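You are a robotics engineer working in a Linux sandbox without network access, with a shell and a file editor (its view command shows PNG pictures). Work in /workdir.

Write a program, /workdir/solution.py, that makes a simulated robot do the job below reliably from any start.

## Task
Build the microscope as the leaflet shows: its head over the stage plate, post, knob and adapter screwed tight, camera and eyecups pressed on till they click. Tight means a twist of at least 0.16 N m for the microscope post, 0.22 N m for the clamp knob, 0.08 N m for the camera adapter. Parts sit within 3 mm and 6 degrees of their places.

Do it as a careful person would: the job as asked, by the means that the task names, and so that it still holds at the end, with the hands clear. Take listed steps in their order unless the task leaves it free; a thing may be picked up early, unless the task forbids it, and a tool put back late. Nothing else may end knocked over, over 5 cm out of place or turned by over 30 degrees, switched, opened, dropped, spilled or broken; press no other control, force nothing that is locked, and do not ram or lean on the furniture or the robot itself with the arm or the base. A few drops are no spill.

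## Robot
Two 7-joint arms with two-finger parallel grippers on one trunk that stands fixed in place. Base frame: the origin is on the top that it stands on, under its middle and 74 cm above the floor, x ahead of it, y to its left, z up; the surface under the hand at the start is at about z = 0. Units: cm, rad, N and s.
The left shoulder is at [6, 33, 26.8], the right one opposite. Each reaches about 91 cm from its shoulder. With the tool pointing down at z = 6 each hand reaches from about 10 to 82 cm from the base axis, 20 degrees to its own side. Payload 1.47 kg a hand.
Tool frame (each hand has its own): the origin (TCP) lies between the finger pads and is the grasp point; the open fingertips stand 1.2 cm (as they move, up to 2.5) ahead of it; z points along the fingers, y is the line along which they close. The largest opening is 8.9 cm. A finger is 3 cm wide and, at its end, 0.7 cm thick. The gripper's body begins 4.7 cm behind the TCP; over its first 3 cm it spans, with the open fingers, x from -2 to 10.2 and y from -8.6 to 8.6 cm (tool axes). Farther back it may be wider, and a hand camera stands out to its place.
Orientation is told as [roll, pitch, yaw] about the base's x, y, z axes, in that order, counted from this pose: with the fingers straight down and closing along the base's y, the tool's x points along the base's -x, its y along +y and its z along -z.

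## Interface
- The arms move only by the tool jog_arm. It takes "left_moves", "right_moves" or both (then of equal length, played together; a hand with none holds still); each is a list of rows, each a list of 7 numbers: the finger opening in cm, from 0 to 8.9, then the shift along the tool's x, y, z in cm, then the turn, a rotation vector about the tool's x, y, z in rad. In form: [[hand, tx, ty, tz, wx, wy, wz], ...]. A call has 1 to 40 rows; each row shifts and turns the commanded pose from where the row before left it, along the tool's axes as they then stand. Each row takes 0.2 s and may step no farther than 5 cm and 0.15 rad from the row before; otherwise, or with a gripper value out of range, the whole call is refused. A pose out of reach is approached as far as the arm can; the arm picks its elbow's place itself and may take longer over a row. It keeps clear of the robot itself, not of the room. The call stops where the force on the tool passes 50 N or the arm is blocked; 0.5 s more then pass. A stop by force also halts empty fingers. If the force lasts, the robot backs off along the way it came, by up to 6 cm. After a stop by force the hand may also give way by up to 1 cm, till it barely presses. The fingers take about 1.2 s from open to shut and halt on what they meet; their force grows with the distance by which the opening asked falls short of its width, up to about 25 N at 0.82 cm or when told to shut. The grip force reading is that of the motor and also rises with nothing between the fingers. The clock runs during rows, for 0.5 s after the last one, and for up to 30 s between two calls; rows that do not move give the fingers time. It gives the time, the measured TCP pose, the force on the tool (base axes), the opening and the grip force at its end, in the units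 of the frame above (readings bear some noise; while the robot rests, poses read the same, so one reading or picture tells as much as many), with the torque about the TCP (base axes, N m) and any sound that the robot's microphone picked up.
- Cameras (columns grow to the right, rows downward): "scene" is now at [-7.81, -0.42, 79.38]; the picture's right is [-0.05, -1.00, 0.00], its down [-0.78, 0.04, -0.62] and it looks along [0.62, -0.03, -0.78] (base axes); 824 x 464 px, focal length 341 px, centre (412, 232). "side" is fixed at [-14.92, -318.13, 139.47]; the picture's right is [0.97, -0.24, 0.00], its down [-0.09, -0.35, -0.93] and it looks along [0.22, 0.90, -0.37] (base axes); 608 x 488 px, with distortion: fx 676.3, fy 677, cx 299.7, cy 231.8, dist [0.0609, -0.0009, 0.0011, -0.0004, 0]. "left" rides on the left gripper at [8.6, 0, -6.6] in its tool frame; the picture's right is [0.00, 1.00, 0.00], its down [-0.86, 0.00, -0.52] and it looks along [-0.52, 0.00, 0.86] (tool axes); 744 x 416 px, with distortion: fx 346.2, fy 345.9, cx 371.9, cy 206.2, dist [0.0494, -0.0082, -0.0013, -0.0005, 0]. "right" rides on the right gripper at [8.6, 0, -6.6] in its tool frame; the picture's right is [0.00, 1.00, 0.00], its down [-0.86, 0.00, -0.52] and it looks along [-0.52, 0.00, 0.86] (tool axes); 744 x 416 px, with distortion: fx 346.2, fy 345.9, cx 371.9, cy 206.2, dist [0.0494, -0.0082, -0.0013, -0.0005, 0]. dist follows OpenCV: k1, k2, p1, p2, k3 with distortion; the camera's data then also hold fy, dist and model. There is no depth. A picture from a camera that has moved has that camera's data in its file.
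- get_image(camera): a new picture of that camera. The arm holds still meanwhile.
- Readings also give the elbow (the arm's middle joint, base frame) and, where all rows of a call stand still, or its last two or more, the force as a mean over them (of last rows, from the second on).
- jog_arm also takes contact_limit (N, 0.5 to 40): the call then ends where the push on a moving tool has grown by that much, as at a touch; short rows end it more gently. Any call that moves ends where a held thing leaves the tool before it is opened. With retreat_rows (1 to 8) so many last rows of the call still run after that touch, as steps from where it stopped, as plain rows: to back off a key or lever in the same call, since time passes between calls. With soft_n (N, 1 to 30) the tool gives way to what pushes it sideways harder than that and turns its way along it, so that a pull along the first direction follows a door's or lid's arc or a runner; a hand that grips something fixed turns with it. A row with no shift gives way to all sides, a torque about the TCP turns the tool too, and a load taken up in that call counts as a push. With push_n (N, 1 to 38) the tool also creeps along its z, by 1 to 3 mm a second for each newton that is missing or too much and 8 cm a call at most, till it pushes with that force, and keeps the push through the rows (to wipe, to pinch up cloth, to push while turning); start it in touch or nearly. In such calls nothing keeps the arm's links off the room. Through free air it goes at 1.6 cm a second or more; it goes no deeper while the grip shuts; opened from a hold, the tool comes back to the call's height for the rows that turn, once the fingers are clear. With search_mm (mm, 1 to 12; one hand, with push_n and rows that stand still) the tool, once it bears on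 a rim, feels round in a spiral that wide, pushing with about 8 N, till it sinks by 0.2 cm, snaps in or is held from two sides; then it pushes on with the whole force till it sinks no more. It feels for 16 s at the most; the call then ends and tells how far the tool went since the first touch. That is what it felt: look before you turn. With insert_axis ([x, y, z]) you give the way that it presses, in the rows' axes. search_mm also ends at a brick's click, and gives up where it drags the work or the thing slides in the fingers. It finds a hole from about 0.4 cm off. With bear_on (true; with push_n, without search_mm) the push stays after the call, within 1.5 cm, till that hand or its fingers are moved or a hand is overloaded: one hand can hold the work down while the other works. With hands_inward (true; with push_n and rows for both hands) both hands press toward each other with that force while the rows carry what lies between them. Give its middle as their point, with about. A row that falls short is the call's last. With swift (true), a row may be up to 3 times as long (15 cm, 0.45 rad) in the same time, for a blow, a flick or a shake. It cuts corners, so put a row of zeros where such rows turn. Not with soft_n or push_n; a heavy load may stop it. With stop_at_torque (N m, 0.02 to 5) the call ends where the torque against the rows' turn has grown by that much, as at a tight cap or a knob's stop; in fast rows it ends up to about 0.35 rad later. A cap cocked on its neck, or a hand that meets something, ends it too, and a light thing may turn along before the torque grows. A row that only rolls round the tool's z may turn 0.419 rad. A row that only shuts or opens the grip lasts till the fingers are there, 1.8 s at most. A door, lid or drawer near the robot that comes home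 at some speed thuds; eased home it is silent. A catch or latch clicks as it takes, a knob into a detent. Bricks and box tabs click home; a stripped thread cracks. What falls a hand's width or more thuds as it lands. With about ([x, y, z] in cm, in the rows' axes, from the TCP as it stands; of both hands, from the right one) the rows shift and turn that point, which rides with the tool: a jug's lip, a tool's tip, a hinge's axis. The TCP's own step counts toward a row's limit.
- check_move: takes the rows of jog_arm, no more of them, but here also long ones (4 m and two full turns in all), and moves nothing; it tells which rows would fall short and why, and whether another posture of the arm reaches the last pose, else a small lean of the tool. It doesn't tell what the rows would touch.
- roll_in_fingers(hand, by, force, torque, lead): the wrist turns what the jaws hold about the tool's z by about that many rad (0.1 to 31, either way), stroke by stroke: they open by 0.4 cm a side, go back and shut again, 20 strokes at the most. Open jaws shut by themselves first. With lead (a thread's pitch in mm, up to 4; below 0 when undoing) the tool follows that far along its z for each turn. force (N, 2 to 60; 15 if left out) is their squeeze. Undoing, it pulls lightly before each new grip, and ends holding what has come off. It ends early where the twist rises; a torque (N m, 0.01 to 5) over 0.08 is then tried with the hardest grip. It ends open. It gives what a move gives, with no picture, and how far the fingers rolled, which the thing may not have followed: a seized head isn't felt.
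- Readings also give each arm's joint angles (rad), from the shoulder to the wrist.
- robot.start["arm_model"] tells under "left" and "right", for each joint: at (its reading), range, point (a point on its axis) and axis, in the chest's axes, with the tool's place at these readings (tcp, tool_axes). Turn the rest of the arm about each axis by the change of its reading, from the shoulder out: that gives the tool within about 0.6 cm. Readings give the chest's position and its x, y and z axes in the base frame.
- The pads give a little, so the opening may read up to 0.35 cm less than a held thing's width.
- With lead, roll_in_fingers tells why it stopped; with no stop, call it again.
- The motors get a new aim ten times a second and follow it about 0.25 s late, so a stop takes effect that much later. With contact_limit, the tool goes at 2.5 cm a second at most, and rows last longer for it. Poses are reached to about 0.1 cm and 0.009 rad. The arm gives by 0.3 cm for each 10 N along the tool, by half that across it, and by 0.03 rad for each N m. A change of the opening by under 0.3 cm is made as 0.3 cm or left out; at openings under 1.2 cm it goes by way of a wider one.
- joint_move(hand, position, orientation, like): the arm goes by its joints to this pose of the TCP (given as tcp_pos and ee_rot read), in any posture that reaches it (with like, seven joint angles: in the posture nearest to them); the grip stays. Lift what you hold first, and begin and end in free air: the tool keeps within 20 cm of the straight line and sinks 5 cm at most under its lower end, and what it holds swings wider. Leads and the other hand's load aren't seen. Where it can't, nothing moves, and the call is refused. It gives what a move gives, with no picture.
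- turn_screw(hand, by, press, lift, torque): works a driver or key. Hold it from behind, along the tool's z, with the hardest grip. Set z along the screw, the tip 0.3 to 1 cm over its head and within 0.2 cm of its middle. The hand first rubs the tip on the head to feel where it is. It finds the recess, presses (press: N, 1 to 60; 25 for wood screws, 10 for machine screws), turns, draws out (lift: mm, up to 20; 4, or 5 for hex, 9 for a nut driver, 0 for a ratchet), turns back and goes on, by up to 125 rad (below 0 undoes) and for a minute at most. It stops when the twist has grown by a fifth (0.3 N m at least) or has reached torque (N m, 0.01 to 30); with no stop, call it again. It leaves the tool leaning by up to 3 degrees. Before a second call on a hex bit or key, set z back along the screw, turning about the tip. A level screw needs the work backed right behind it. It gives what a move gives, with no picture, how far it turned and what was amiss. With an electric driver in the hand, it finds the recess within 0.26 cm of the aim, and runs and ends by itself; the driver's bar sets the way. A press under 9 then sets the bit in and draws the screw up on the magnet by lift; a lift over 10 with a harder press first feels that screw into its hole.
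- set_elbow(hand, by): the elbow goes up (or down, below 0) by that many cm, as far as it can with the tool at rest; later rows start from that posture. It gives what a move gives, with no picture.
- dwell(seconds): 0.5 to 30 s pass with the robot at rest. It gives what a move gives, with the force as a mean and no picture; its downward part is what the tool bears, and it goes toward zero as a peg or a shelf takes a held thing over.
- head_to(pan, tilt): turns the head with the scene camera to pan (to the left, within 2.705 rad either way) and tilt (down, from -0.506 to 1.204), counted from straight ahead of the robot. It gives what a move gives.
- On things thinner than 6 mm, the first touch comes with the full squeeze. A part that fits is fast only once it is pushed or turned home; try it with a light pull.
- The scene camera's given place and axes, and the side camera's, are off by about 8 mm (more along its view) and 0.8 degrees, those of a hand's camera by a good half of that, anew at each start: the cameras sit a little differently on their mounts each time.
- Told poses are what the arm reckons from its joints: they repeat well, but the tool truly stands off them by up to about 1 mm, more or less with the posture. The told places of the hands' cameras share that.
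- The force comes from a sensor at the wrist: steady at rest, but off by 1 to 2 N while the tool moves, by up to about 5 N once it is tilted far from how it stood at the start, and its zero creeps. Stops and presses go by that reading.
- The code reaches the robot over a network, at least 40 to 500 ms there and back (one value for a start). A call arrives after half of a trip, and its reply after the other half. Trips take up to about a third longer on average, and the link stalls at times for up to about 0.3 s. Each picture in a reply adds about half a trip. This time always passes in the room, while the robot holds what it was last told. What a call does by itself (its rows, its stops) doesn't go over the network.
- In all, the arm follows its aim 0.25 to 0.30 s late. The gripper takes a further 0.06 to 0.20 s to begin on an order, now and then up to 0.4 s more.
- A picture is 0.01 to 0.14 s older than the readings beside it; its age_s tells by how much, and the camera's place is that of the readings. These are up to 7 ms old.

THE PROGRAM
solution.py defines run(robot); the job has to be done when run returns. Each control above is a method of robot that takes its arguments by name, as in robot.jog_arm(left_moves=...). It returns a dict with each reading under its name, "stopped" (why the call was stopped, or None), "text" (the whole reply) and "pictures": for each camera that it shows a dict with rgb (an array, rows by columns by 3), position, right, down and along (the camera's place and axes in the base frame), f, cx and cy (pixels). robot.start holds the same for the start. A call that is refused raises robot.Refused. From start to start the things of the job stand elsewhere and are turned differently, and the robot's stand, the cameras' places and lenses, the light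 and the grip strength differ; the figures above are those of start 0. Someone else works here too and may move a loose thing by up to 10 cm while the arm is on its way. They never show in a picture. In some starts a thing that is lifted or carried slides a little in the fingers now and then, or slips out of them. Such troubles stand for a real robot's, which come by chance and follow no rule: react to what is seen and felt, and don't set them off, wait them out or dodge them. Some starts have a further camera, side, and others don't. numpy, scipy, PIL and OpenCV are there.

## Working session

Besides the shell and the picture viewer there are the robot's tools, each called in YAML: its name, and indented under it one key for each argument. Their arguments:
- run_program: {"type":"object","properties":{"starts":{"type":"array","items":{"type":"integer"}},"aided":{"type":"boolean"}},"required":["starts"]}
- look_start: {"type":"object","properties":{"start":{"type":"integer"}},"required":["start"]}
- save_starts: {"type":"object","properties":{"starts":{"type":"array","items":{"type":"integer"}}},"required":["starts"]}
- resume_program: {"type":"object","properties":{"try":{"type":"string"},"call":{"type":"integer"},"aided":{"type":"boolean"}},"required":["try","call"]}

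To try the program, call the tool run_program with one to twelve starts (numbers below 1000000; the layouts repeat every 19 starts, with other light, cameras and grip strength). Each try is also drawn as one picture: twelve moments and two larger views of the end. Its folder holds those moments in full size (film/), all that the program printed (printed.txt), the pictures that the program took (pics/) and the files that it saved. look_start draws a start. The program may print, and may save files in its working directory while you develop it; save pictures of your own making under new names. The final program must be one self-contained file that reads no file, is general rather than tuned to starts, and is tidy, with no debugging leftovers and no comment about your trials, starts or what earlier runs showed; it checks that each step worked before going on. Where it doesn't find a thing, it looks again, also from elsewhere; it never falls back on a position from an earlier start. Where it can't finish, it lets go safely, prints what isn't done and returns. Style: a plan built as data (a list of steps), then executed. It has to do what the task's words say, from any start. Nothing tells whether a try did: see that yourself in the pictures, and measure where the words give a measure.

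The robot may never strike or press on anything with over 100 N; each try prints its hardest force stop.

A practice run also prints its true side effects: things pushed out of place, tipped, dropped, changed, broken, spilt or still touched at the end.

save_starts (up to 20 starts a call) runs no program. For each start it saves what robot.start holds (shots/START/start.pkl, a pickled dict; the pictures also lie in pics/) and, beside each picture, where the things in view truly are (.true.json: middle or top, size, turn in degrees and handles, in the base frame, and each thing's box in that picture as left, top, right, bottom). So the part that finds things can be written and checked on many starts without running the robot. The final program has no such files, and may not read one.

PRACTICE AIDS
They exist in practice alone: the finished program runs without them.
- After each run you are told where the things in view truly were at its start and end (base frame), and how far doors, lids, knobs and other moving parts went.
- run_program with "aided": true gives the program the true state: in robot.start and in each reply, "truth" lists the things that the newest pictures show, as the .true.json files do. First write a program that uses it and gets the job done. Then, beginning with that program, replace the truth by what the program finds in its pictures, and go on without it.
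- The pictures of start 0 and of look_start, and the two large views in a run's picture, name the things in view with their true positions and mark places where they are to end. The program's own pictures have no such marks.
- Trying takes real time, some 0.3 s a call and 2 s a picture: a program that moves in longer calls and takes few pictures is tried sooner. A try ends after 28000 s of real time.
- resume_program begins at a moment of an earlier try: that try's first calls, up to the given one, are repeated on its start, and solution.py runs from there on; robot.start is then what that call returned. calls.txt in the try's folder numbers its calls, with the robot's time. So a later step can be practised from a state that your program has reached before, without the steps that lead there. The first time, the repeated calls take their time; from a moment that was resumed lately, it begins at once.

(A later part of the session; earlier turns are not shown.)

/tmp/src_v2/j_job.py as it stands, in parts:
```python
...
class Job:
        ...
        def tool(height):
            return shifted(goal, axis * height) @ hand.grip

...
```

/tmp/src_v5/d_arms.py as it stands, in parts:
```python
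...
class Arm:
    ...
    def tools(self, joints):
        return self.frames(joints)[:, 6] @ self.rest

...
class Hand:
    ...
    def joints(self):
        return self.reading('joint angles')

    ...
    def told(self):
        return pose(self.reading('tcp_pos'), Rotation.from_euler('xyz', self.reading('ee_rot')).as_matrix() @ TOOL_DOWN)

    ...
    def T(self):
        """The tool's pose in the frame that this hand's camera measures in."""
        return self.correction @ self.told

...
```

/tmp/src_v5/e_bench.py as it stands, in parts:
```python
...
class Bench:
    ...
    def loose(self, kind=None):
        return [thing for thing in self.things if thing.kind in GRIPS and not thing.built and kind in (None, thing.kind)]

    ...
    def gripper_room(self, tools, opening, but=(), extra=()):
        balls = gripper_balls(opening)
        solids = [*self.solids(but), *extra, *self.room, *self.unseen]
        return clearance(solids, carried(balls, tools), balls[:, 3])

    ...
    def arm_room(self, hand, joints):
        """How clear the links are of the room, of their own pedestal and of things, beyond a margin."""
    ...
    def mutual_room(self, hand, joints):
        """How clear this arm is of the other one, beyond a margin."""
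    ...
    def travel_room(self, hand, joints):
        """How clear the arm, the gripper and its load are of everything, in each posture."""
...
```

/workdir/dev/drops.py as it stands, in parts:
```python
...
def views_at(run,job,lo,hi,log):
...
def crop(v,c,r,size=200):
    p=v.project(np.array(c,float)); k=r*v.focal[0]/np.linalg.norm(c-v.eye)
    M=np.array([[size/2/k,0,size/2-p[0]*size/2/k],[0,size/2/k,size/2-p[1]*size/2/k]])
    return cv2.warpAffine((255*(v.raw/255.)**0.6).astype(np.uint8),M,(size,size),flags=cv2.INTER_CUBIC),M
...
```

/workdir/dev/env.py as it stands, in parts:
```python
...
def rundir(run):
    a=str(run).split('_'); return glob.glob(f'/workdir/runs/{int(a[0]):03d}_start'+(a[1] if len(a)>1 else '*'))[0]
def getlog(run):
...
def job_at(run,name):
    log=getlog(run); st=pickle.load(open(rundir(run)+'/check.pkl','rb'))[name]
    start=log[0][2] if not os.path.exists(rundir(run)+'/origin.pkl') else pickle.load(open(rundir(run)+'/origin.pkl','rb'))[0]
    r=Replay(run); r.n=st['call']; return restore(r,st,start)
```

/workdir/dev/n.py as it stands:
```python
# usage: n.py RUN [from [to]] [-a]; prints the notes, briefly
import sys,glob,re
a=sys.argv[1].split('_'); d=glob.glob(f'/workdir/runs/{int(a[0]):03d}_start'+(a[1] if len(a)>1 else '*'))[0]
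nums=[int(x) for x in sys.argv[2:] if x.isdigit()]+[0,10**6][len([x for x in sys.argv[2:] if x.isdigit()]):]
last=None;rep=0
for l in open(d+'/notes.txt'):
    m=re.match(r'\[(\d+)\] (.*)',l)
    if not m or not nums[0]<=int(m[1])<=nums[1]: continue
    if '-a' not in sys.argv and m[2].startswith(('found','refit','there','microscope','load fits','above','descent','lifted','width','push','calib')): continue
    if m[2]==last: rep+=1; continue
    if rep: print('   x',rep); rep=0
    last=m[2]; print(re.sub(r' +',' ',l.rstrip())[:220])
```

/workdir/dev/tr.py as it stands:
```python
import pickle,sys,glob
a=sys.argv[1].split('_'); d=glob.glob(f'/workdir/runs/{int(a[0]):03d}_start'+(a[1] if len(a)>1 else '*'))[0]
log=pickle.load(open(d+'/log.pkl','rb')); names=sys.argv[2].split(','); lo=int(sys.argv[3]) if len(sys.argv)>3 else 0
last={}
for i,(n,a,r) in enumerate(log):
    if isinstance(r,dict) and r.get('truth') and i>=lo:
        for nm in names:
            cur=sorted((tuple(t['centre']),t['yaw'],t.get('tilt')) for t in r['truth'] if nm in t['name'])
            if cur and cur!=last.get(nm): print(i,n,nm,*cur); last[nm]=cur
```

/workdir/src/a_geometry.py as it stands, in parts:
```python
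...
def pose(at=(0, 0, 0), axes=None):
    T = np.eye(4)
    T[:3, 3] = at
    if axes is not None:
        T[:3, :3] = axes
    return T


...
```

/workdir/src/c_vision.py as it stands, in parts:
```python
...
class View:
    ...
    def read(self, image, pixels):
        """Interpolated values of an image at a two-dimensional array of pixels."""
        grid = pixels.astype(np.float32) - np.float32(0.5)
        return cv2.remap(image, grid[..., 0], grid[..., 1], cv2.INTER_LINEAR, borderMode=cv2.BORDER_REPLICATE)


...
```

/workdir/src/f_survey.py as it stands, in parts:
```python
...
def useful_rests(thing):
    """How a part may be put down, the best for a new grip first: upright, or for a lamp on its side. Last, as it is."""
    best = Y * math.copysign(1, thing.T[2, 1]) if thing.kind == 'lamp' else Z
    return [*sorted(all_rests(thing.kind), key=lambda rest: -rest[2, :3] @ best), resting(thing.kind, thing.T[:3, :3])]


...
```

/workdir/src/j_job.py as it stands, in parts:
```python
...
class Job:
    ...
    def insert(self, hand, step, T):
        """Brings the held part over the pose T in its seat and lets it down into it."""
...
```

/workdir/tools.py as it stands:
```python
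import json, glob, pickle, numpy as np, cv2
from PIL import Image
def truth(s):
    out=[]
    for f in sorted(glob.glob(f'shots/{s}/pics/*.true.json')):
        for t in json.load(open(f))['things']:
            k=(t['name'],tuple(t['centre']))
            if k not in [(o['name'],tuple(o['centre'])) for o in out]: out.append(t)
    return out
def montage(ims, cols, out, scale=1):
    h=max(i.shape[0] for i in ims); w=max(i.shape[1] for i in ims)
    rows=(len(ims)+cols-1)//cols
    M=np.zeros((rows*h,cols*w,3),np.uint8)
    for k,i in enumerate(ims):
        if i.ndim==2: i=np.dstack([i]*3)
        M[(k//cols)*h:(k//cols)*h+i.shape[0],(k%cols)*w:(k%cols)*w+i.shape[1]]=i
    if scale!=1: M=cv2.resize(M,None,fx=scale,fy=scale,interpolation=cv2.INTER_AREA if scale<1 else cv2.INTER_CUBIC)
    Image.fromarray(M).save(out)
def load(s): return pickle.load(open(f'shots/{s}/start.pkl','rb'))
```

```bash
cd /workdir && grep -n 'SABOTAGE\|TROUBLE\|leg \|seek\|put down' runs/029_start60/notes.txt | cut -c1-170 | head -24; cat dev/env.py; cat dev/sab.py; tail -8 runs/029_start60/calls.txt | cut -c1-250
```

```text
18:[37] leg stage plate 1.55 right 0 0.00 [52.03  1.95  2.3 ] True
20:[43] leg stage plate 1.81 right 0 0.00 [52.03  1.95  2.3 ] True
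41:[66] leg lamp 9.02 right 106 2.00 [ 40.08 -41.98   0.61] False
43:[70] leg lamp 8.99 right 106 2.00 [ 40.08 -41.98   0.61] False
52:[82] SABOTAGE lamp [ 55.42 -36.74   6.28]
53:[85] TROUBLE the lamp has slipped None ['', '']
54:[94] seek lamp [[  0.55   0.83   0.03] /  [ 51.52 -40.     0.7 ]] 0.65
55:[94] leg lamp 3.50 right 81 0.00 [52.06  8.33  2.3 ] True
57:[98] leg lamp 3.74 right 81 0.00 [52.06  8.33  2.3 ] True
78:[125] leg lamp 11.18 right 32 2.00 [ 55.68 -27.78   1.31] False
80:[130] leg lamp 12.04 right 42 2.00 [32.27 35.18  0.61] False
91:[146] put down [-0.05  0.1   0.14] [0.  0.2 1.6]
92:[148] leg lamp 3.15 left 6 0.00 [52.08 -4.49  2.27] True
93:[148] TROUBLE the right hand finds no way aside None ['', '']
94:[148] leg lamp 3.15 left 6 0.00 [52.08 -4.49  2.27] True
95:[148] TROUBLE the right hand finds no way aside None ['', '']
96:[148] leg lamp 3.15 left 6 0.00 [52.08 -4.49  2.27] True
97:[148] TROUBLE the right hand finds no way aside None ['', '']
98:[148] leg lamp 3.15 left 6 0.00 [52.08 -4.49  2.27] True
99:[148] TROUBLE the right hand finds no way aside None ['', '']
100:[148] leg lamp 3.15 left 6 0.00 [52.08 -4.49  2.27] True
101:[148] TROUBLE the right hand finds no way aside None ['', '']
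102:[148] leg lamp 3.15 left 6 0.00 [52.08 -4.49  2.27] True
103:[148] TROUBLE the right hand finds no way aside None ['', '']
import sys,glob,os; os.chdir('/workdir'); sys.path.insert(0,'/workdir'); sys.path.insert(0,'/workdir/dev')
from tools import *
for _f in sorted(glob.glob('src/*.py')): exec(compile(open(_f).read(),_f,'exec'))
np.set_printoptions(precision=2,suppress=True,linewidth=200)
def overlay(v,items,size=400,pad=14,centre=None):
    O=[(Outline(v,S,T),T) for S,T in items]; pts=[o.locate(T)[0] for o,T in O if len(o.points)]
    if not pts: return np.zeros((size,size,3),np.uint8)
    at=np.vstack(pts)
    lo=np.maximum(at.min(0)-pad,0).astype(int); hi=np.minimum(at.max(0)+pad,v.size).astype(int); k=size/max(hi-lo)
    im=cv2.resize((255*(v.raw[lo[1]:hi[1],lo[0]:hi[0]]/255.)**0.6).astype(np.uint8),None,fx=k,fy=k,interpolation=cv2.INTER_CUBIC)
    for p in at: cv2.circle(im,tuple((((p-lo)*k-0.5)*16).astype(int)),12,(255,40,0),-1,cv2.LINE_AA,4)
    return im
def rundir(run):
    a=str(run).split('_'); return glob.glob(f'/workdir/runs/{int(a[0]):03d}_start'+(a[1] if len(a)>1 else '*'))[0]
def getlog(run):
    d=rundir(run); log=pickle.load(open(d+'/log.pkl','rb'))
    files=sorted(f for f in glob.glob(d+'/pics/*.png') if not os.path.basename(f).startswith('000_')); files.sort(key=lambda f:int(os.path.basename(f).split('_')[0])); k=0
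    k=len(files)-sum(len(r['pictures']) for n,a,r in log[1:] if isinstance(r,dict) and r.get('pictures'))
    class Lazy(dict):
        def __missing__(s,key):
            if key=='rgb': return np.array(Image.open(s['file']).convert('RGB'))
            raise KeyError(key)
    for c,p in list((log[0][2].get('pictures') or {}).items()): log[0][2]['pictures'][c]=Lazy(p,file=f'{d}/pics/000_{c}.png')
    for name,a,rep in log[1:]:
        if isinstance(rep,dict) and rep.get('pictures'):
            for c,p in list(rep['pictures'].items()):
                rep['pictures'][c]=Lazy(p,file=files[k]); assert files[k].endswith(c+'.png'),(files[k],c); k+=1
    return log
def start_of(run): return int(rundir(run).split('start')[-1])
class Replay:
    class Refused(Exception): pass
    class End(BaseException): pass
    def __init__(s,run,upto=None): s.log=getlog(run); s.start=s.log[0][2]; s.n=0; s.upto=upto or len(s.log)-1
    def __getattr__(s,name):
        def call(**k):
            s.n+=1
            if s.n>s.upto: raise s.End('end')
            nm,a,rep=s.log[s.n]
            if nm!=name: raise s.End(f'diverged at {s.n}: {name} vs {nm}')
            if isinstance(rep,str): raise s.Refused(rep)
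            return rep
        return call
def pics_of(log): return [(i,a['camera'],rep['pictures'][a['camera']],rep) for i,(n,a,rep) in enumerate(log) if n=='get_image']

SURVEYS=['6_0']+[f'7_{s}' for s in range(20,31)]+[f'8_{s}' for s in range(32,38)]
NAMES={'stage plate':'stage plate','spot lamp':'lamp','spacer sleeve':'sleeve','focus arm':'focus arm','microscope head':'head','eyepiece':'eyepiece','microscope post':'post','clamp knob':'knob','eyecup':'eyecup','camera adapter':'adapter','microscope camera':'camera','microscope leaflet':'leaflet','microscope base':'base'}
def survey_data(run):
    log=getlog(run); r=Replay(run); readings=dict(r.start); hands={s:Hand(r,s,readings) for s in('left','right')}; views={'left':[],'right':[]}
    tr=truth(start_of(run)%19); b=[t for t in tr if 'base' in t['name']][0]['centre']
    for i,c,p,rep in pics_of(log)[:14]:
        v=View(p); v.tool=v.told@inverse(CAMERA_MOUNT); v.screens=[s.moved(v.tool) for s in finger_solids(8.9)]; views[c].append(v)
    for c,h in hands.items():
        base,st=calibrate(h,views[c][:3],pose((b[0]+1,b[1]-1,0.7)))
        for v in views[c][3:]: v.set_mount(h.mount); v.set_white(h.white)
    return list(hands.values()),views,base,tr

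exec(open('dev/rec.py').read().split('class Recorder')[0])
def note(*a): print(*[_fmt(x) for x in a])
def checkpoint(job,name): pass
def job_at(run,name):
    log=getlog(run); st=pickle.load(open(rundir(run)+'/check.pkl','rb'))[name]
    start=log[0][2] if not os.path.exists(rundir(run)+'/origin.pkl') else pickle.load(open(rundir(run)+'/origin.pkl','rb'))[0]
    r=Replay(run); r.n=st['call']; return restore(r,st,start)
# dev only: lets a carried part fall now and then, to practise the recovery
_SAB=dict(rng=None,due=None,done=set())
def _fall(hand):
    note('SABOTAGE',hand.load.kind,(hand.T@inverse(hand.grip))[:3,3]); was=hand.opening
    for o in (min(8.9,hand.load_width+1.6),)*2+(was,):
        hand.call('jog_arm',**{hand.side+'_moves':[[o,0,0,0,0,0,0]]})
    hand.check_load()
_lift=Job.lift; _swing=Hand.swing_to
def _sab_lift(s,hand):
    rng=_SAB['rng']=_SAB['rng'] or np.random.default_rng(int(abs(hand.T[0,3])*1000))
    ok=_lift(s,hand); _SAB['due']=None
    if ok and id(hand.load) not in _SAB['done'] and rng.random()<0.5:
        _SAB['done'].add(id(hand.load))
        if rng.random()<0.35: _fall(hand)
        else: _SAB['due']=rng.uniform(0.1,0.8)
    return ok
def _sab_swing(s,joints,splits=3):
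    if s.load and _SAB['due']:
        share,_SAB['due']=_SAB['due'],None; _swing(s,s.joints+share*(joints-s.joints)); _fall(s)
    _swing(s,joints,splits)
Job.lift=_sab_lift; Hand.swing_to=_sab_swing
141 359.2 s joint_move
142 362.2 s joint_move
143 362.8 s get_image
144 367.0 s jog_arm
145 369.6 s jog_arm
146 371.2 s jog_arm
147 372.9 s jog_arm
148 375.5 s jog_arm
```

```bash
cd /workdir && cat dev/rec.py build.py; cat > dev/t40.py <<'EOF'
exec(open('/workdir/dev/env.py').read())
run='29_60'
log=getlog(run); ck=pickle.load(open(rundir(run)+'/check.pkl','rb')); print({k:v['call'] for k,v in ck.items()})
job=job_at(run,'right lamp'); b=job.bench
job.hands[0].readings.update(log[148][2])
L,R=job.hands
for t in b.things: print(t.kind,t.T[:3,3])
lamp=b.loose('lamp')[0]; lamp.T=pose((32.27,35.18,0.61))@useful_rests(lamp)[0]
print(L.told[:3,3],R.told[:3,3],R.told[:3,2],R.joints)
q=R.joints[None]
print('travel',b.travel_room(R,q),'mutual',b.mutual_room(R,q),'arm',b.arm_room(R,q),'grip',b.gripper_room(R.arm.tools(q),R.width))
EOF
python3 dev/t40.py
```

```text
import pickle as _pickle, time as _time, traceback as _tb
_REC=[None]; _CHECK={}; _NOTES=[]
np.set_printoptions(precision=2,suppress=True,linewidth=200)
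def _fmt(a):
    if isinstance(a,(float,np.floating)): return '%.2f'%a
    return str(a).replace('\n',' / ')
def note(*a):
    _NOTES.append('[%d] '%(len(_REC[0].log)-1)+' '.join(_fmt(x) for x in a))
def rep(tag,hand,goal):
    note(tag,(hand.readings['stopped'] or '')[30:130],(inverse(goal)@hand.T@inverse(hand.grip))[:3,3],hand.reading('wrist_force'),hand.width,hand.sounds)
def checkpoint(job,name):
    ix={id(t):i for i,t in enumerate(job.bench.things)}
    _CHECK[name]=dict(call=len(_REC[0].log)-1,things=[(t.kind,t.T.copy(),t.built,t.sunk,t.rolled) for t in job.bench.things],built={k:ix[id(t)] for k,t in job.bench.built.items()},
        hands=[dict(bias=h.bias,mount=h.mount,white=h.white,correction=h.correction,opening=h.opening,loose_opening=h.loose_opening,least_width=h.least_width,load_width=h.load_width,grip=h.grip,load=ix.get(id(h.load))) for h in job.hands],readings={k:v for k,v in job.hands[0].readings.items() if k!='pictures'})
    note('==',name,'t',job.hands[0].readings['t'])
def restore(robot,state,start):
    class R:
        def __getattr__(s,n): return getattr(robot,n)
    r=R(); r.start=start; job=Job(r); job.hands[0].readings.update(state['readings']); b=job.bench
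    b.things=[Thing(*t) for t in state['things']]; b.built={k:b.things[i] for k,i in state['built'].items()}; b.set_room(pose(b.one('mat').T[:3,3]))
    for h,d in zip(job.hands,state['hands']):
        h.__dict__.update(d); h.load=None if d['load'] is None else b.things[d['load']]
    return job
class Recorder:
    """dev only: logs every call for offline replay"""
    def __init__(s, robot):
        s._r=robot; s.start=robot.start; s.Refused=robot.Refused; s.log=[('start',{},s._strip(robot.start))]
    def _strip(s,rep):
        rep=dict(rep)
        if rep.get('pictures'): rep['pictures']={c:{k:v for k,v in p.items() if k!='rgb'} for c,p in rep['pictures'].items()}
        return rep
    def __getattr__(s,name):
        f=getattr(s._r,name)
        def call(**k):
            try: rep=f(**k)
            except s._r.Refused as e:
                s.log.append((name,k,str(e))); raise
            s.log.append((name,k,s._strip(rep)))
            if rep.get('heard'): note('HEARD',rep['heard'])
            if rep.get('stopped') and not any(w in rep['stopped'] for w in ('as was asked','torque asked','it sank')): note('STOP',name,rep['stopped'][:200])
            return rep
        return call
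_run=run
def run(robot):
    r=_REC[0]=Recorder(robot)
    try: _run(r)
    except Exception: note(_tb.format_exc()[-500:]); print(_tb.format_exc()[-100:])
    finally:
        _pickle.dump(r.log,open('log.pkl','wb')); _pickle.dump(_CHECK,open('check.pkl','wb')); open('notes.txt','w').write('\n'.join(_NOTES)+'\n'); print('cpu %.0f'%_time.process_time())
import sys,glob
s=''.join(open(f).read()+('\n' if i else '') for i,f in enumerate([]))
parts=[open(f).read().strip('\n') for f in sorted(glob.glob('/workdir/src/*.py'))]
for a in sys.argv[1:]: parts.append(open('/workdir/dev/'+a+'.py').read().strip('\n'))
open('/workdir/solution.py','w').write('\n\n\n'.join(parts)+'\n')
compile(open('/workdir/solution.py').read(),'solution.py','exec')
{'stage plate': 37, 'stage plate hover': 56, 'left lamp': 66, 'left lamp hover': 112, 'right lamp': 125}
mat [51.43  1.95  0.  ]
base [51.48  1.91  0.67]
fixtures [51.43  1.95  0.  ]
leaflet [21.14 -6.71  0.  ]
head [ 41.54 -24.43   0.73]
focus arm [ 40.91 -13.51   0.7 ]
sleeve [ 61.18 -14.54   0.69]
post [60.33 15.15  2.29]
camera [70.39 -2.45  0.07]
knob [70.42 19.79 -0.07]
stage plate [52.07  1.86  2.22]
eyepiece [47.96 21.46  0.77]
eyepiece [41.44 21.48  0.78]
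adapter [46.97 38.29  0.04]
lamp [52.11  8.41  2.27]
lamp [ 50.18 -30.6    1.12]
eyecup [53.25 21.49  0.74]
eyecup [61.5  21.45  0.75]
[32.99 39.97 41.97] [31.89 34.68 10.02] [ 0.23  0.16 -0.96] [ 1.26  0.86 -0.03  1.21 -0.19  0.84  0.87]
travel [2.4] mutual [2.4] arm [4.41] grip [3.]
```

```bash
cd /workdir && grep 'SABOTAGE\|TROUBLE\|seek\|==' runs/029_start55/notes.txt | grep -v hover | cut -c1-130 | awk '{printf "%s | ", $0} NR%2==0 {print ""}' | head -60
```

```text
[35] == stage plate t 64.20 | [65] == left lamp t 122.50 | 
[80] SABOTAGE lamp [ 65.79 -28.04   6.41] | [83] TROUBLE the lamp has slipped None ['', ''] | 
[92] seek lamp [[  0.99   0.05  -0.12] /  [ 64.11 -28.83   1.77]] 0.52 | [167] == right lamp t 319.80 | 
[187] SABOTAGE sleeve [ 57.52 -22.55   5.93] | [190] TROUBLE the sleeve has slipped None ['', ''] | 
[199] seek sleeve [[ -0.    -0.     1.  ] /  [ 57.54 -22.53   0.76]] 0.63 | [203] seek lamp [[  0.08   1.     0.03] /  [ 60.09 -35.65   1.32]] 0.51 | 
[254] == post t 495.00 | [259] seek post [[-1.    0.   -0.  ] /  [60.31  5.19  2.46]] 0.44 | 
[268] SABOTAGE post [43.09  5.19  7.29] | [271] TROUBLE the post has slipped None ['', ''] | 
[281] seek post [[-1.    0.   -0.01] /  [60.37  4.95  2.45]] 0.52 | [310] seek post [[ 0.93  0.33 -0.17] /  [18.35 40.23  7.44]] 0.26 | 
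[333] == sleeve t 718.10 | [361] == focus arm t 766.10 | 
[379] SABOTAGE focus arm [ 37.09 -23.87  14.93] | [382] TROUBLE the focus arm has slipped None ['thud', ''] | 
[392] seek focus arm [[  0.     0.     1.  ] /  [ 37.14 -23.76   0.79]] 0.51 | [397] seek focus arm [[  0.     0.     1.  ] /  [ 37.13 -23.8    0.77]] 0.46 | 
[423] == clamp knob t 888.70 | [439] SABOTAGE knob [66.28 -6.26 10.26] | 
[442] TROUBLE the knob has slipped None ['', 'thud'] | [452] seek knob [[ 0.26 -0.03  0.97] /  [66.54 -6.18  0.48]] 0.69 | 
[505] == focus arm over the stage t 1195.80 | [505] == head t 1195.80 | 
[511] seek head [[ -0.    -0.     1.  ] /  [ 38.04 -38.29   0.69]] 0.52 | [521] SABOTAGE head [ 39.74 -37.58   7.37] | 
[524] TROUBLE the head has slipped None ['', ''] | [533] seek head [[ -0.     0.     1.  ] /  [ 39.42 -37.58   0.73]] 0.59 | 
[537] seek head [[ -0.    -0.     1.  ] /  [ 39.39 -37.55   0.68]] 0.48 | [561] == camera adapter t 1296.70 | 
[577] SABOTAGE adapter [55.68 21.64 11.92] | [580] TROUBLE the adapter has slipped None ['thud', ''] | 
[589] seek adapter [[ 0.03 -0.01  1.  ] /  [56.81 22.24  0.74]] 0.66 | [617] == camera t 1438.50 | 
[646] TROUBLE the camera has not come fast None ['', ''] | [658] seek camera [[  0.06   0.9    0.44] /  [ 50.82 -10.47   3.96]] 0.03 | 
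[677] seek camera [[  0.46  -0.53   0.71] /  [ 31.5  -12.7    1.48]] 0.05 | [698] seek camera [[-0.26  0.78  0.57] /  [29.3  10.04  1.39]] 0.09 | 
[698] TROUBLE the camera is not to be found None ['snap', ''] | [707] seek camera [[ 0.57  0.68  0.45] /  [48.15 -0.88  3.93]] 0.04 | 
[717] seek camera [[ 0.17 -0.89 -0.42] /  [49.65 -8.22  5.36]] 0.03 | [737] seek camera [[-0.24  0.65  0.72] /  [29.28 10.4   1.13]] 0.08 | 
[758] seek camera [[ 0.63  0.27  0.73] /  [26.82 11.43  0.86]] 0.06 | [758] TROUBLE the camera is not to be found None ['snap', 'pop'] | 
[768] seek camera [[ 0.29  0.85  0.44] /  [48.92 -1.06  3.79]] 0.03 | [778] seek camera [[-0.99 -0.1  -0.08] /  [50.05 -3.52  4.37]] 0.03 | 
[798] seek camera [[-0.24  0.81  0.54] /  [29.36  9.94  1.59]] 0.08 | [819] seek camera [[ 0.65  0.2   0.73] /  [26.4  11.69  1.16]] 0.06 | 
[819] TROUBLE the camera is not to be found None ['snap', 'pop'] | [829] seek camera [[ 0.43  0.54  0.73] /  [48.61 -0.17  3.32]] 0.04 | 
[839] seek camera [[-1.   -0.02 -0.07] /  [50.12 -3.78  4.61]] 0.02 | [859] seek camera [[ 0.52 -0.55  0.66] /  [27.26 14.38  1.15]] 0.07 | 
[880] seek camera [[-0.19  0.83  0.53] /  [29.13  9.9   1.73]] 0.09 | [880] TROUBLE the camera is not to be found None ['snap', 'pop'] | 
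[890] seek camera [[ 0.71 -0.    0.71] /  [56.71  5.73  2.43]] 0.07 | [900] seek camera [[ 0.32  0.02  0.95] /  [51.2  -7.78  2.6 ]] 0.03 | 
[920] seek camera [[-0.07  0.84  0.53] /  [29.24  9.93  1.69]] 0.09 | [941] seek camera [[-0.16  0.69  0.71] /  [29.02 10.51  1.18]] 0.07 | 
[941] TROUBLE the camera is not to be found None ['snap', 'pop'] | [951] seek camera [[-0.13 -0.64  0.76] /  [52.25  5.23  1.82]] 0.04 | 
[961] seek camera [[ 0.72  0.13  0.68] /  [50.95 -7.05  3.37]] 0.03 | [981] seek camera [[ 0.06 -0.68  0.73] /  [28.36 14.58  1.06]] 0.08 | 
[1002] seek camera [[-0.15  0.83  0.53] /  [29.22  9.98  1.4 ]] 0.09 | [1002] TROUBLE the camera is not to be found None ['snap', 'pop'] | 
[1012] seek camera [[-0.1  -0.66  0.74] /  [51.94  5.24  1.83]] 0.04 | [1022] seek camera [[ 0.46  0.25 -0.85] /  [47.32 -4.84  6.19]] 0.03 | 
[1042] seek camera [[ 0.29 -0.73  0.62] /  [28.07 14.8   1.35]] 0.08 | [1063] seek camera [[ 0.99  0.17 -0.01] /  [25.5  11.92  2.03]] 0.08 | 
[1063] TROUBLE the camera is not to be found None ['snap', 'pop'] | [1073] seek camera [[-0.01 -0.67  0.74] /  [48.54  5.07  1.73]] 0.06 | 
[1083] seek camera [[-1.   -0.02 -0.09] /  [50.12 -3.81  4.38]] 0.03 | [1103] seek camera [[ 0.25  0.95  0.19] /  [27.56 10.32  1.94]] 0.08 | 
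[1124] seek camera [[  0.98   0.02   0.17] /  [ 29.09 -14.19   2.34]] 0.06 | [1124] TROUBLE the camera is not to be found None ['snap', 'pop'] | 
[1134] seek camera [[-0.14 -0.71  0.69] /  [51.6   5.33  1.99]] 0.04 | [1144] seek camera [[ 0.3   0.27 -0.92] /  [48.04 -4.73  6.18]] 0.03 | 
[1164] seek camera [[-0.18  0.79  0.59] /  [29.27  9.99  1.36]] 0.07 | [1185] seek camera [[ 0.97  0.23 -0.07] /  [25.52 11.64  2.23]] 0.08 | 
[1185] TROUBLE the camera is not to be found None ['snap', 'pop'] | [1195] seek camera [[ 0.02  0.15  0.99] /  [50.4   1.62  2.17]] 0.03 | 
[1205] seek camera [[-1.    0.01 -0.08] /  [50.13 -4.    4.43]] 0.03 | [1225] seek camera [[ 0.29 -0.15  0.95] /  [28.16 13.43  0.36]] 0.07 | 
[1246] seek camera [[ 0.49 -0.67  0.55] /  [27.66 14.92  1.89]] 0.07 | [1246] TROUBLE the camera is not to be found None ['snap', 'pop'] | 
[1256] seek camera [[ 0.85 -0.33 -0.42] /  [52.96 -9.47  6.  ]] 0.07 | [1266] seek camera [[-0.33  0.56 -0.76] /  [39.44 -7.03  4.45]] 0.02 | 
[1286] seek camera [[-0.28  0.8   0.54] /  [29.64  9.94  1.86]] 0.09 | [1307] seek camera [[ 0.27  0.94  0.18] /  [27.61 10.26  2.16]] 0.08 | 
[1307] TROUBLE the camera is not to be found None ['snap', 'pop'] | [1317] seek camera [[ 0.62 -0.55 -0.56] /  [53.03 -9.02  5.9 ]] 0.11 | 
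[1327] seek camera [[ 0.6  -0.05  0.8 ] /  [51.3  -6.62  3.01]] 0.03 | [1347] seek camera [[ 0.25 -0.59  0.77] /  [28.3  14.71  1.02]] 0.07 | 
[1368] seek camera [[ -0.26   0.71   0.66] /  [ 33.31 -16.21   1.41]] 0.06 | [1368] TROUBLE the camera is not to be found None ['snap', 'pop'] | 
[1378] seek camera [[-0.    0.3   0.95] /  [50.37  1.17  2.15]] 0.03 | [1388] seek camera [[ 0.69 -0.18  0.7 ] /  [51.19 -6.37  3.21]] 0.03 | 
[1408] seek camera [[ 0.56 -0.59  0.58] /  [27.17 14.53  1.5 ]] 0.07 | [1429] seek camera [[ 0.9   0.29  0.31] /  [25.54 11.38  1.62]] 0.06 | 
[1429] TROUBLE the camera is not to be found None ['snap', 'pop'] | [1439] seek camera [[ 0.67 -0.53 -0.52] /  [53.05 -9.31  6.05]] 0.10 | 
[1449] seek camera [[-1.   -0.04 -0.04] /  [49.63 -3.91  4.14]] 0.02 | [1469] seek camera [[-0.04  0.86  0.5 ] /  [29.22  9.92  1.9 ]] 0.09 | 
[1490] seek camera [[-0.1   0.74  0.66] /  [28.95 10.16  1.25]] 0.07 | [1490] TROUBLE the camera is not to be found None ['snap', 'pop'] | 
[1500] seek camera [[-0.48  0.54  0.7 ] /  [51.03  0.01  3.45]] 0.04 | [1510] seek camera [[ 0.86  0.08  0.51] /  [50.64 -9.62  4.39]] 0.02 | 
[1530] seek camera [[ 0.19 -0.7   0.69] /  [28.03 14.71  1.16]] 0.07 | [1551] seek camera [[-0.45 -0.14  0.88] /  [29.11 13.1   0.73]] 0.07 | 
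[1551] TROUBLE the camera is not to be found None ['snap', 'pop'] | [1561] seek camera [[-0.14 -0.72  0.68] /  [50.43  5.21  1.81]] 0.04 | 
[1571] seek camera [[-1.    0.02 -0.06] /  [50.14 -3.91  4.51]] 0.03 | [1591] seek camera [[-0.24  0.73  0.64] /  [29.24 10.14  1.29]] 0.08 | 
[1612] seek camera [[-0.2   0.75  0.63] /  [29.21 10.1   1.24]] 0.08 | [1612] TROUBLE the camera is not to be found None ['snap', 'pop'] | 
[1622] seek camera [[-0.21 -0.68  0.7 ] /  [56.21  5.04  1.56]] 0.05 | [1632] seek camera [[ 0.34  0.02  0.94] /  [51.23 -7.77  2.7 ]] 0.02 | 
```

```bash
cd /workdir && grep 'SABOTAGE\|TROUBLE\|seek\|==\|leg ' runs/029_start56/notes.txt | grep -v hover | cut -c1-130 | head -24
```

```text
[36] == stage plate t 84.20
[36] leg stage plate 1.20 right 0 0.00 [52.03 -7.93  2.3 ] True
[42] leg stage plate 1.22 right 0 0.00 [52.03 -7.93  2.3 ] True
[66] == left lamp t 147.60
[66] leg lamp 6.48 left 7 0.00 [52.08 -1.54  2.31] True
[72] leg lamp 6.71 left 7 0.00 [52.08 -1.54  2.31] True
[93] leg lamp 1.16 left 1 1.00 [52.08 -1.54  2.31] True
[97] leg lamp 1.16 left 1 1.00 [52.08 -1.54  2.31] True
[119] == right lamp t 258.10
[119] leg lamp 7.50 right 36 2.00 [40.25 19.53  1.31] False
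[126] leg lamp 8.08 right 36 2.00 [40.25 19.53  1.31] False
[134] SABOTAGE lamp [ 67.43 -19.29   5.67]
[137] TROUBLE the lamp has slipped None ['', 'thud, thud']
[146] seek lamp [[ -0.92  -0.06   0.38] /  [ 82.53 -15.86   0.23]] 0.07
[164] seek lamp [[-0.05 -0.98  0.19] /  [73.66 11.43  1.89]] 0.09
[185] seek lamp [[ -0.95  -0.02   0.31] /  [ 80.54 -15.14   0.79]] 0.07
[185] TROUBLE the lamp is not to be found None ['', 'thud, thud']
[185] leg lamp 8.91 left 79 0.23 [ 52.02 -14.36   2.36] True
[191] seek lamp [[ -0.95  -0.21  -0.21] /  [ 87.81 -28.09   1.43]] 0.16
[198] seek lamp [[ -0.94  -0.     0.33] /  [ 79.56 -10.36   0.8 ]] 0.11
[216] seek lamp [[ -0.26  -0.9    0.36] /  [ 72.86 -19.92   0.97]] 0.07
[237] seek lamp [[ -0.2    0.96   0.22] /  [ 73.07 -30.9    0.31]] 0.08
[237] TROUBLE the lamp is not to be found None ['', 'thud, thud']
[237] leg lamp 8.93 left 79 0.23 [ 52.02 -14.36   2.36] True
```

```bash
cd /workdir && python3 dev/n.py 29_55 617 660 -a | cut -c1-200 | head -50; python3 dev/tr.py 29_55 'camera' 617 | cut -c1-160 | head -20
```

```text
[617] microscope [[ 0.04 0.02 0.02 -0.05 -0.07 -0.27] / [-0. -0.03 0.01 -0.13 -0.23 -0. ] / [ 0.02 -0.03 -0.01 0.15 0.09 -2.02]] 0.62
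[617] seated camera adapter [0.04 0. 0.03] [-0.29 -0. 0. ] 0.73
[617] == camera t 1438.50
[617] leg camera 0.51 left 0 0.00 [52.08 -8.07 22.95] True
[621] refit camera [ 0.02 -0.05 0. ] up [-0. 0.01 1. ] 0.55
[621] leg camera 0.51 left 0 0.00 [52.08 -8.07 22.95] True
[624] there camera [0.02 0.01 0. ] 0.45
[624] refit camera [-0. -0.01 -0.03] up [-0.02 0.01 1. ] 0.53
[626] descent [0. 0.08 0.03] [-1.9 -0.3 0.4]
[627] there camera [0. 0.01 0.05] 0.34
[628] width 4.00 3.94 [-1.9 -0.3 0.3] 26.4
[629] lifted None 4.00 [-1.8 -0.5 -0.7]
[630] load fits 0.32 [0.38 0.38 0.32 0.24 0.12]
[630] load fits 0.32 [0.38 0.38 0.27 0.24 0.22]
[630] load camera [-0.01 -0.01 -0.01] [ 0. -0.05 -0. ] sight -0.01 0.32
[633] load fits 0.35 [0.4 0.4 0.35 0.24 0.23]
[633] load camera [-0. -0. -0.] [ 0. 0. -0.] sight -0.02 0.35
[634] == camera hover t 1467.90
[635] load fits 0.36 [0.42 0.36 0.36 0.36 0.24]
[635] load camera [0. 0. 0.] [ 0. 0. -0.] sight -0.01 0.36
[635] sight [ 0.02 -0.03 0.01] 0.52
[635] sight [ 0.04 -0. 0.01] 0.60
[636] above [ 0.03 -0.03 1.1 ] [-1.8 -0.3 -0.4] 4.00
[638] press [ 0. -0.04 0.09] [-1.7 -0.4 2.7] 4.00
[639] push 10 [-3.3 1.1 8.9]
[640] push 14 [-3.2 1.3 13. ]
[641] push 17 [-4.5 2.8 17.3]
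[642] push 20 [-2.3 0.8 13.9]
[643] push 24 [-1.9 -0.5 13.8]
[644] push 30 [-6.3 3. 23.9]
[646] TROUBLE the camera has not come fast None ['', '']
[646] leg camera 17.32 left 7 9.00 [51.54 20.52 1.1 ] False
[650] refit camera [-0.35 0.13 0.38] up [0.02 0.05 1. ] 0.09
[657] HEARD snap
[658] seek camera [[ 0.06 0.9 0.44] / [ 50.82 -10.47 3.96]] 0.03
617 get_image camera ((52.1, -8.1, 21.8), -100.0, 0) ((64.5, 19.9, 2.6), -22.0, 0)
628 jog_arm camera ((52.1, -8.1, 21.8), -100.0, 0) ((64.4, 19.9, 2.6), -22.0, 0)
629 jog_arm camera ((52.1, -8.1, 21.8), -100.0, 0) ((64.4, 19.8, 7.6), -22.0, 0)
631 joint_move camera ((52.1, -8.1, 21.8), -100.0, 0) ((64.4, 19.9, 23.6), -22.0, 0)
632 joint_move camera ((52.1, -8.2, 29.7), 6.0, 2) ((52.1, -8.1, 21.8), -100.0, 0)
634 jog_arm camera ((52.0, -8.1, 27.1), 6.0, 1) ((52.1, -8.1, 21.8), -100.0, 0)
636 jog_arm camera ((52.0, -8.1, 26.0), 6.0, 1) ((52.1, -8.1, 21.8), -100.0, 0)
637 jog_arm camera ((52.1, -8.1, 21.8), -100.0, 0) ((52.1, -8.1, 25.0), 6.0, 1)
638 jog_arm camera ((52.1, -8.1, 21.8), -100.0, 0) ((52.1, -8.1, 24.9), 6.0, 1)
639 jog_arm camera ((52.1, -8.1, 21.8), -100.0, 0) ((52.1, -8.1, 24.9), 6.0, 0)
641 jog_arm camera ((52.1, -8.2, 24.9), 6.0, 0) ((52.1, -8.1, 21.8), -100.0, 0)
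643 jog_arm camera ((52.1, -8.1, 21.8), -100.0, 0) ((52.1, -8.1, 24.9), 5.0, 0)
644 jog_arm camera ((52.1, -8.1, 21.8), -100.0, 0) ((52.2, -8.1, 24.9), 4.0, 0)
645 jog_arm camera ((52.1, -8.1, 21.8), -100.0, 0) ((52.1, -8.1, 24.9), 4.0, 0)
656 joint_move camera ((52.1, -8.1, 21.8), -100.0, 0) ((52.1, -8.1, 24.9), 2.0, 0)
657 joint_move camera ((52.1, -8.0, 21.8), -100.0, 0) ((52.1, -8.0, 24.8), 1.0, 0)
705 joint_move camera ((52.0, -8.1, 21.8), -97.0, 0) ((55.9, -8.2, 22.7), 108.0, 97)
```

```bash
cd /workdir && cat > dev/t41.py <<'EOF'
exec(open('/workdir/dev/env.py').read())
run=sys.argv[1]; log=getlog(run); side=sys.argv[4]
for i in range(int(sys.argv[2]),int(sys.argv[3])+1):
    n,a,r=log[i]
    print(i,n,{k:v for k,v in a.items() if 'moves' not in k and k in('push_n','contact_limit')},np.array(r[side+'_tcp_pos']),np.array(r[side+'_wrist_force']),r[side+'_grip_width'],r[side+'_gripper_force'],r.get('heard'),(r['stopped'] or '')[:150])
EOF
python3 dev/t41.py 29_55 636 646 left; grep -h 'push ' runs/02[5-9]_*/notes.txt | awk '{print $3, $NF}' | grep snap | sort | uniq -c; grep -c 'not come fast' runs/02[5-9]_*/notes.txt | grep -v ':0'
```

```text
636 jog_arm {'contact_limit': 4} [52.04 -8.02 27.06] [-1.8 -0.3 -0.4] 4.0 26.7 None 
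637 jog_arm {'contact_limit': 4} [52.06 -8.03 26.06] [-1.9 -0.3  0.6] 4.0 26.9 None 
638 jog_arm {'push_n': 3} [52.06 -8.03 26.05] [-1.7 -0.4  2.7] 4.0 26.0 None 
639 jog_arm {'push_n': 10} [52.11 -8.07 26.01] [-3.3  1.1  8.9] 4.0 26.7 None 
640 jog_arm {'push_n': 14} [52.09 -8.06 26.01] [-3.2  1.3 13. ] 4.0 26.4 None 
641 jog_arm {'push_n': 17} [52.1  -8.08 25.99] [-4.5  2.8 17.3] 4.0 26.4 None 
642 jog_arm {'push_n': 20} [52.15 -8.14 25.52] [-2.3  0.8 13.9] 4.0 26.3 None 
643 jog_arm {'push_n': 24} [52.18 -8.18 24.18] [-1.9 -0.5 13.8] 3.96 25.4 None 
644 jog_arm {'push_n': 30} [52.19 -8.2  22.88] [-6.3  3.  23.9] 3.96 24.4 None 
645 jog_arm {} [52.14 -8.17 22.91] [-1.9 -0.5  0.5] 5.36 0.0 None 
646 jog_arm {} [51.72 -7.71 27.87] [-1.8 -0.3 -0.1] 5.36 0.1 None 
      2 14 snap
     16 17 snap
     12 20 snap
      3 24 snap
runs/029_start55/notes.txt:1
```

```bash
cd /workdir && grep -n '== camera t' runs/029_start59/notes.txt; awk '/== camera t/{f=1} f' runs/029_start59/notes.txt | grep -v 'load fits\|there\|descent\|lifted\|width\|sight' | cut -c1-150 | head -36; for r in runs/02[5-9]_*; do awk '/== camera t/{f=1} /== left eyepiece t/{f=0} f&&/push/{l=$3} END{printf "%s ", l}' $r/notes.txt; done
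```

```text
478:[751] == camera t 1817.30
[751] == camera t 1817.30
[751] leg camera 0.80 right 1 0.55 [51.96  2.03 22.93] True
[758] refit camera [ 0.04 -0.04 -0.03] up [0.02 0.   1.  ] 0.43
[758] seek camera [[ 0.01 -0.   -1.  ] /  [43.35 27.95  4.34]] 0.49
[758] refit camera [-0.01 -0.01 -0.01] up [ 0.02 -0.   -1.  ] 0.51
[758] leg camera 15.76 left 7 7.00 [ 48.39 -15.37   3.07] False
[764] refit camera [0.02 0.03 0.04] up [-0.01  0.   -1.  ] 0.46
[764] seek camera [[ 0.   -0.01  1.  ] /  [43.36 27.99  0.73]] 0.41
[764] leg camera 15.67 left 7 7.00 [ 48.39 -15.37   3.07] False
[768] refit camera [ 0.07 -0.02  0.12] up [-0.03 -0.01 -1.  ] 0.54
[775] SABOTAGE camera [46.99 16.21 30.19]
[776] HEARD thud
[778] TROUBLE the camera has slipped None ['thud', '']
[788] seek camera [[-0.08 -0.05 -1.  ] /  [46.9  18.62  4.41]] 0.46
[788] leg camera 18.41 left 7 8.00 [ 48.39 -15.37   3.07] False
[794] refit camera [0.17 0.13 0.32] up [-0.01 -0.15 -0.99] 0.29
[794] seek camera [[-0.97  0.26  0.01] /  [48.76 18.1   2.79]] 0.44
[794] refit camera [0. 0. 0.] up [-0.41 -0.91  0.  ] 0.44
[794] leg eyepiece -14.43 left 6 1.10 [48.47 30.58  1.1 ] False
[799] refit eyepiece [-0.    0.29  0.09] up [-0.   -0.01  1.  ] 0.38
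[799] seek eyepiece [[ 0.    0.    1.  ] /  [48.05 21.83  0.8 ]] 0.38
[799] leg eyepiece -14.75 left 6 1.10 [48.47 30.58  1.1 ] False
[803] refit eyepiece [ 0.02 -0.04  0.02] up [-0.02 -0.    1.  ] 0.39
[808] SABOTAGE eyepiece [48.13 21.67  5.84]
[811] TROUBLE the eyepiece has slipped None ['', '']
[821] seek eyepiece [[-0.02  0.    1.  ] /  [48.56 21.85  0.8 ]] 0.32
[821] leg eyepiece -14.97 left 2 0.80 [48.47 30.58  1.1 ] False
[826] refit eyepiece [-0.   -0.04  0.01] up [ 0.01 -0.01  1.  ] 0.41
[826] seek eyepiece [[-0.01  0.    1.  ] /  [48.55 21.81  0.81]] 0.41
[826] leg eyepiece -15.02 left 2 0.80 [48.47 30.58  1.1 ] False
[831] refit eyepiece [-0.05 -0.04 -0.01] up [0.01 0.   1.  ] 0.56
[842] put down [ 0.08  0.01 -0.23] [-0.6  0.2  1.8]
[844] leg camera 18.60 right 7 8.00 [60.53 -9.9   1.1 ] False
[851] refit camera [-0.06 -0.06 -0.14] up [-0.41 -0.91  0.01] 0.40
[851] seek camera [[-0.96  0.27  0.01] /  [48.71 18.04  2.66]] 0.40
[851] leg camera 18.79 right 7 8.00 [60.53 -9.9   1.1 ] False
17 20 20 17 17 20 24  17 20  20 20    30    
```

```bash
cd /workdir
cat dev/drops.py | cut -c1-260; sed -n 1,60p src/c_vision.py; python3 dev/tr.py 29_59 'camera' 751 | awk '{print $1,$2,$4,$5,$6,$7,$8,$9,$10,$11,$12,$13}' | grep get_image | head -12
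```

```text
from env import *
def views_at(run,job,lo,hi,log):
    out=[]
    for n in range(lo+1,hi+1):
        if log[n][0]=='get_image' and log[n][1]['camera']!='scene':
            class R:
                Refused=Replay.Refused
                def get_image(s,camera): return log[n][2]
            h=job.hands[log[n][1]['camera']=='right']; h.robot=R(); out.append(h.look())
    return out
def drops(runs):
    for run in runs:
        ck=pickle.load(open(rundir(run)+'/check.pkl','rb')); log=getlog(run)
        for name,st in ck.items():
            if 'truth' in st and st['truth']['centre'][2]>-1 and 'near' in st:
                yield run,name,st,log
def load_drop(run,name,st,log):
    job=job_at(run,name); th=job.bench.things[st['index']]
    far=views_at(run,job,st['call'],st['far'],log); near=views_at(run,job,st['far'],st['near'],log)
    c=min((t for t in log[st['near']][2]['truth'] if t['name']==st['truth']['name']),key=lambda t:np.linalg.norm(np.subtract(t['centre'],st['truth']['centre'])),default=st['truth'])
    return job,th,far,near,c
def crop(v,c,r,size=200):
    p=v.project(np.array(c,float)); k=r*v.focal[0]/np.linalg.norm(c-v.eye)
    M=np.array([[size/2/k,0,size/2-p[0]*size/2/k],[0,size/2/k,size/2-p[1]*size/2/k]])
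    return cv2.warpAffine((255*(v.raw/255.)**0.6).astype(np.uint8),M,(size,size),flags=cv2.INTER_CUBIC),M
if __name__=='__main__':
    ims=[]
    for run,name,st,log in drops(sys.argv[1].split(',')):
        if len(sys.argv)>2 and f'{run[-2:]}.{name[4:]}' not in sys.argv[2].split(','): continue
        job,th,far,near,c=load_drop(run,name,st,log)
        for v in near:
            im=crop(v,np.array(c['centre']),2.5+0.5*max(c['size']))[0]; cv2.putText(im,f'{run[-2:]}.{name[4:]}',(2,12),0,0.45,(255,255,0),1); ims.append(im)
    ims+=[ims[0]*0]*(-len(ims)%6)
    Image.fromarray(np.vstack([np.hstack(ims[i:i+6]) for i in range(0,len(ims),6)])).save('pics/m1.png')

# ---------------------------------------------------------------- vision

COLOURS = ('black', 'white', 'blue', 'red', 'metal', 'slate', 'green')
BLACK, WHITE, BLUE, RED, METAL, SLATE, GREEN = range(len(COLOURS))
TAKEN_FOR = {METAL: (WHITE, SLATE), WHITE: (METAL,), SLATE: (BLACK, METAL), BLACK: (SLATE,)}  # what may pass for a colour


def ramp(value, low, high):
    return np.clip((value - low) / (high - low), 0, 1)


class View:
    """One picture with its camera. `bias` and `mount` correct the camera's told pose; `white` is its reading of white."""

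    def __init__(self, picture, mount=np.eye(4), white=(180.0, 180.0, 180.0), bias=0.0):
        u, _, v = np.linalg.svd(np.array([picture['right'], picture['down'], picture['along']], float).T)
        self.told = pose(np.add(picture['position'], bias), u @ v)
        self.focal = np.array([picture['f'], picture.get('fy', picture['f'])], float)
        self.centre = np.array([picture['cx'], picture['cy']], float)
        self.distortion = np.array(picture.get('dist', [0.0] * 5), float)
        self.raw = np.asarray(picture['rgb'])[..., :3]
        self.size = np.array(self.raw.shape[1::-1])
        self.tool, self.screens = None, []
        self.set_mount(mount)
        self.set_white(white)

    def set_mount(self, mount):
        self.T = self.told @ mount
        self.eye = self.T[:3, 3]

    def set_white(self, white):
        self.rgb = cv2.GaussianBlur(self.raw.astype(np.float32), (0, 0), 0.6) / np.float32(white)
        r, g, b = cv2.split(cv2.GaussianBlur(self.rgb, (0, 0), 0.7))
        light = (r + g + b) / 3
        green = ramp((g - np.maximum(r, b)) / (g + 0.1), 0.07, 0.17)
        blue = ramp((b - np.maximum(r, g)) / (b + 0.1), 0.10, 0.22)
        red = ramp((r - np.maximum(g, b)) / (r + 0.1), 0.2, 0.35)
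        grey = (1 - green) * (1 - blue) * (1 - red)
        sand = ramp((r + g - 2 * b) / (r + g + 0.2), 0.035, 0.07)
        black = grey * (1 - ramp(light, 0.33, 0.48)) * (1 - sand * ramp(light, 0.15, 0.3))
        white = grey * ramp(light, 0.25, 0.45) * (1 - sand)
        metal = ramp(light, 0.1, 0.25) * (1 - blue) * (1 - red) * (1 - 0.7 * green) * (1 - 0.7 * sand)
        slate = grey * (1 - ramp(light, 0.5, 0.68)) * (1 - sand * ramp(light, 0.15, 0.3))
        self.colour = np.stack([black, white, blue, red, metal, slate, green])

    def project(self, points, T=None):
        p = apply(inverse(self.T if T is None else T), points)
        depth = np.maximum(p[..., 2], 1e-3)
        x, y = np.clip(p[..., 0] / depth, -1.6, 1.6), np.clip(p[..., 1] / depth, -1.6, 1.6)
        k1, k2, p1, p2, k3 = self.distortion
        rr = x * x + y * y
        gain = 1 + rr * (k1 + rr * (k2 + rr * k3))
        bent = [x * gain + 2 * p1 * x * y + p2 * (rr + 2 * x * x), y * gain + p1 * (rr + 2 * y * y) + 2 * p2 * x * y]
        return np.stack(bent, -1) * self.focal + self.centre

    def rays(self, pixels):
        K = np.array([[self.focal[0], 0, self.centre[0]], [0, self.focal[1], self.centre[1]], [0, 0, 1]])
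        flat = cv2.undistortPoints(np.asarray(pixels, float).reshape(-1, 1, 2), K, self.distortion).reshape(-1, 2)
        return unit(np.c_[flat, np.ones(len(flat))]) @ self.T[:3, :3].T
751 get_image ((43.3, 27.9, 2.6), -70.0, 0) ((52.0, 2.0, 21.8), 50.0, 0)
774 get_image ((43.3, 27.9, 7.6), -70.0, 0) ((52.0, 2.0, 21.8), 50.0, 0)
868 get_image ((52.0, 2.0, 21.8), 50.0, 0) ((60.7, -9.8, 8.0), 160.0, 1)
890 get_image ((52.0, 2.0, 21.8), 50.0, 0) ((60.8, -9.9, 7.6), 158.0, 0)
969 get_image ((42.4, -21.9, 7.7), 120.0, 90) ((52.0, 2.0, 21.8), 50.0, 0)
973 get_image ((52.0, 2.0, 21.8), 50.0, 0) ((52.0, 2.1, 29.5), -20.0, 180)
975 get_image ((51.9, 2.0, 26.9), -20.0, 180) ((52.0, 2.0, 21.8), 50.0, 0)
1020 get_image ((50.1, -14.4, 8.0), 121.0, 90) ((52.0, 2.1, 21.8), 49.0, 0)
```

```bash
cd /workdir && cat > dev/t42.py <<'EOF'
import sys; sys.path.insert(0,'/workdir/dev')
from drops import *
ims=[]
for run,ck,calls in (('29_59','camera',None),):
    log=getlog(run); job=job_at(run,ck); lo=pickle.load(open(rundir(run)+'/check.pkl','rb'))[ck]['call']
    for n in range(lo+1,min(lo+330,len(log))):
        if log[n][0]!='get_image': continue
        c=[t for t in log[n][2].get('truth',[]) if t['name']=='microscope camera']
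        if not c: continue
        v=views_at(run,job,n-1,n,log)[0]; C=np.array(c[0]['centre'])
        if np.linalg.norm(C-v.eye)>26 or np.linalg.norm(C-v.tool[:3,3])<9: continue
        im=crop(v,C,3.5,150)[0]; cv2.putText(im,f"{n} {c[0].get('tilt',0):.0f}",(2,12),0,0.45,(255,255,0),1); ims.append(im)
print(len(ims),c)
ims=ims[:24]; ims+=[ims[0]*0]*(-len(ims)%8)
Image.fromarray(np.vstack([np.hstack(ims[i:i+8]) for i in range(0,len(ims),8)])).save('pics/m1.png')
EOF
python3 dev/t42.py
```

```text
38 [{'name': 'microscope camera', 'centre': [42.4, -22.1, 2.7], 'size': [4.0, 4.0, 3.8], 'yaw': 120.0, 'tilt': 90, 'foot_top_z': [-0.1, 5.5]}]
```

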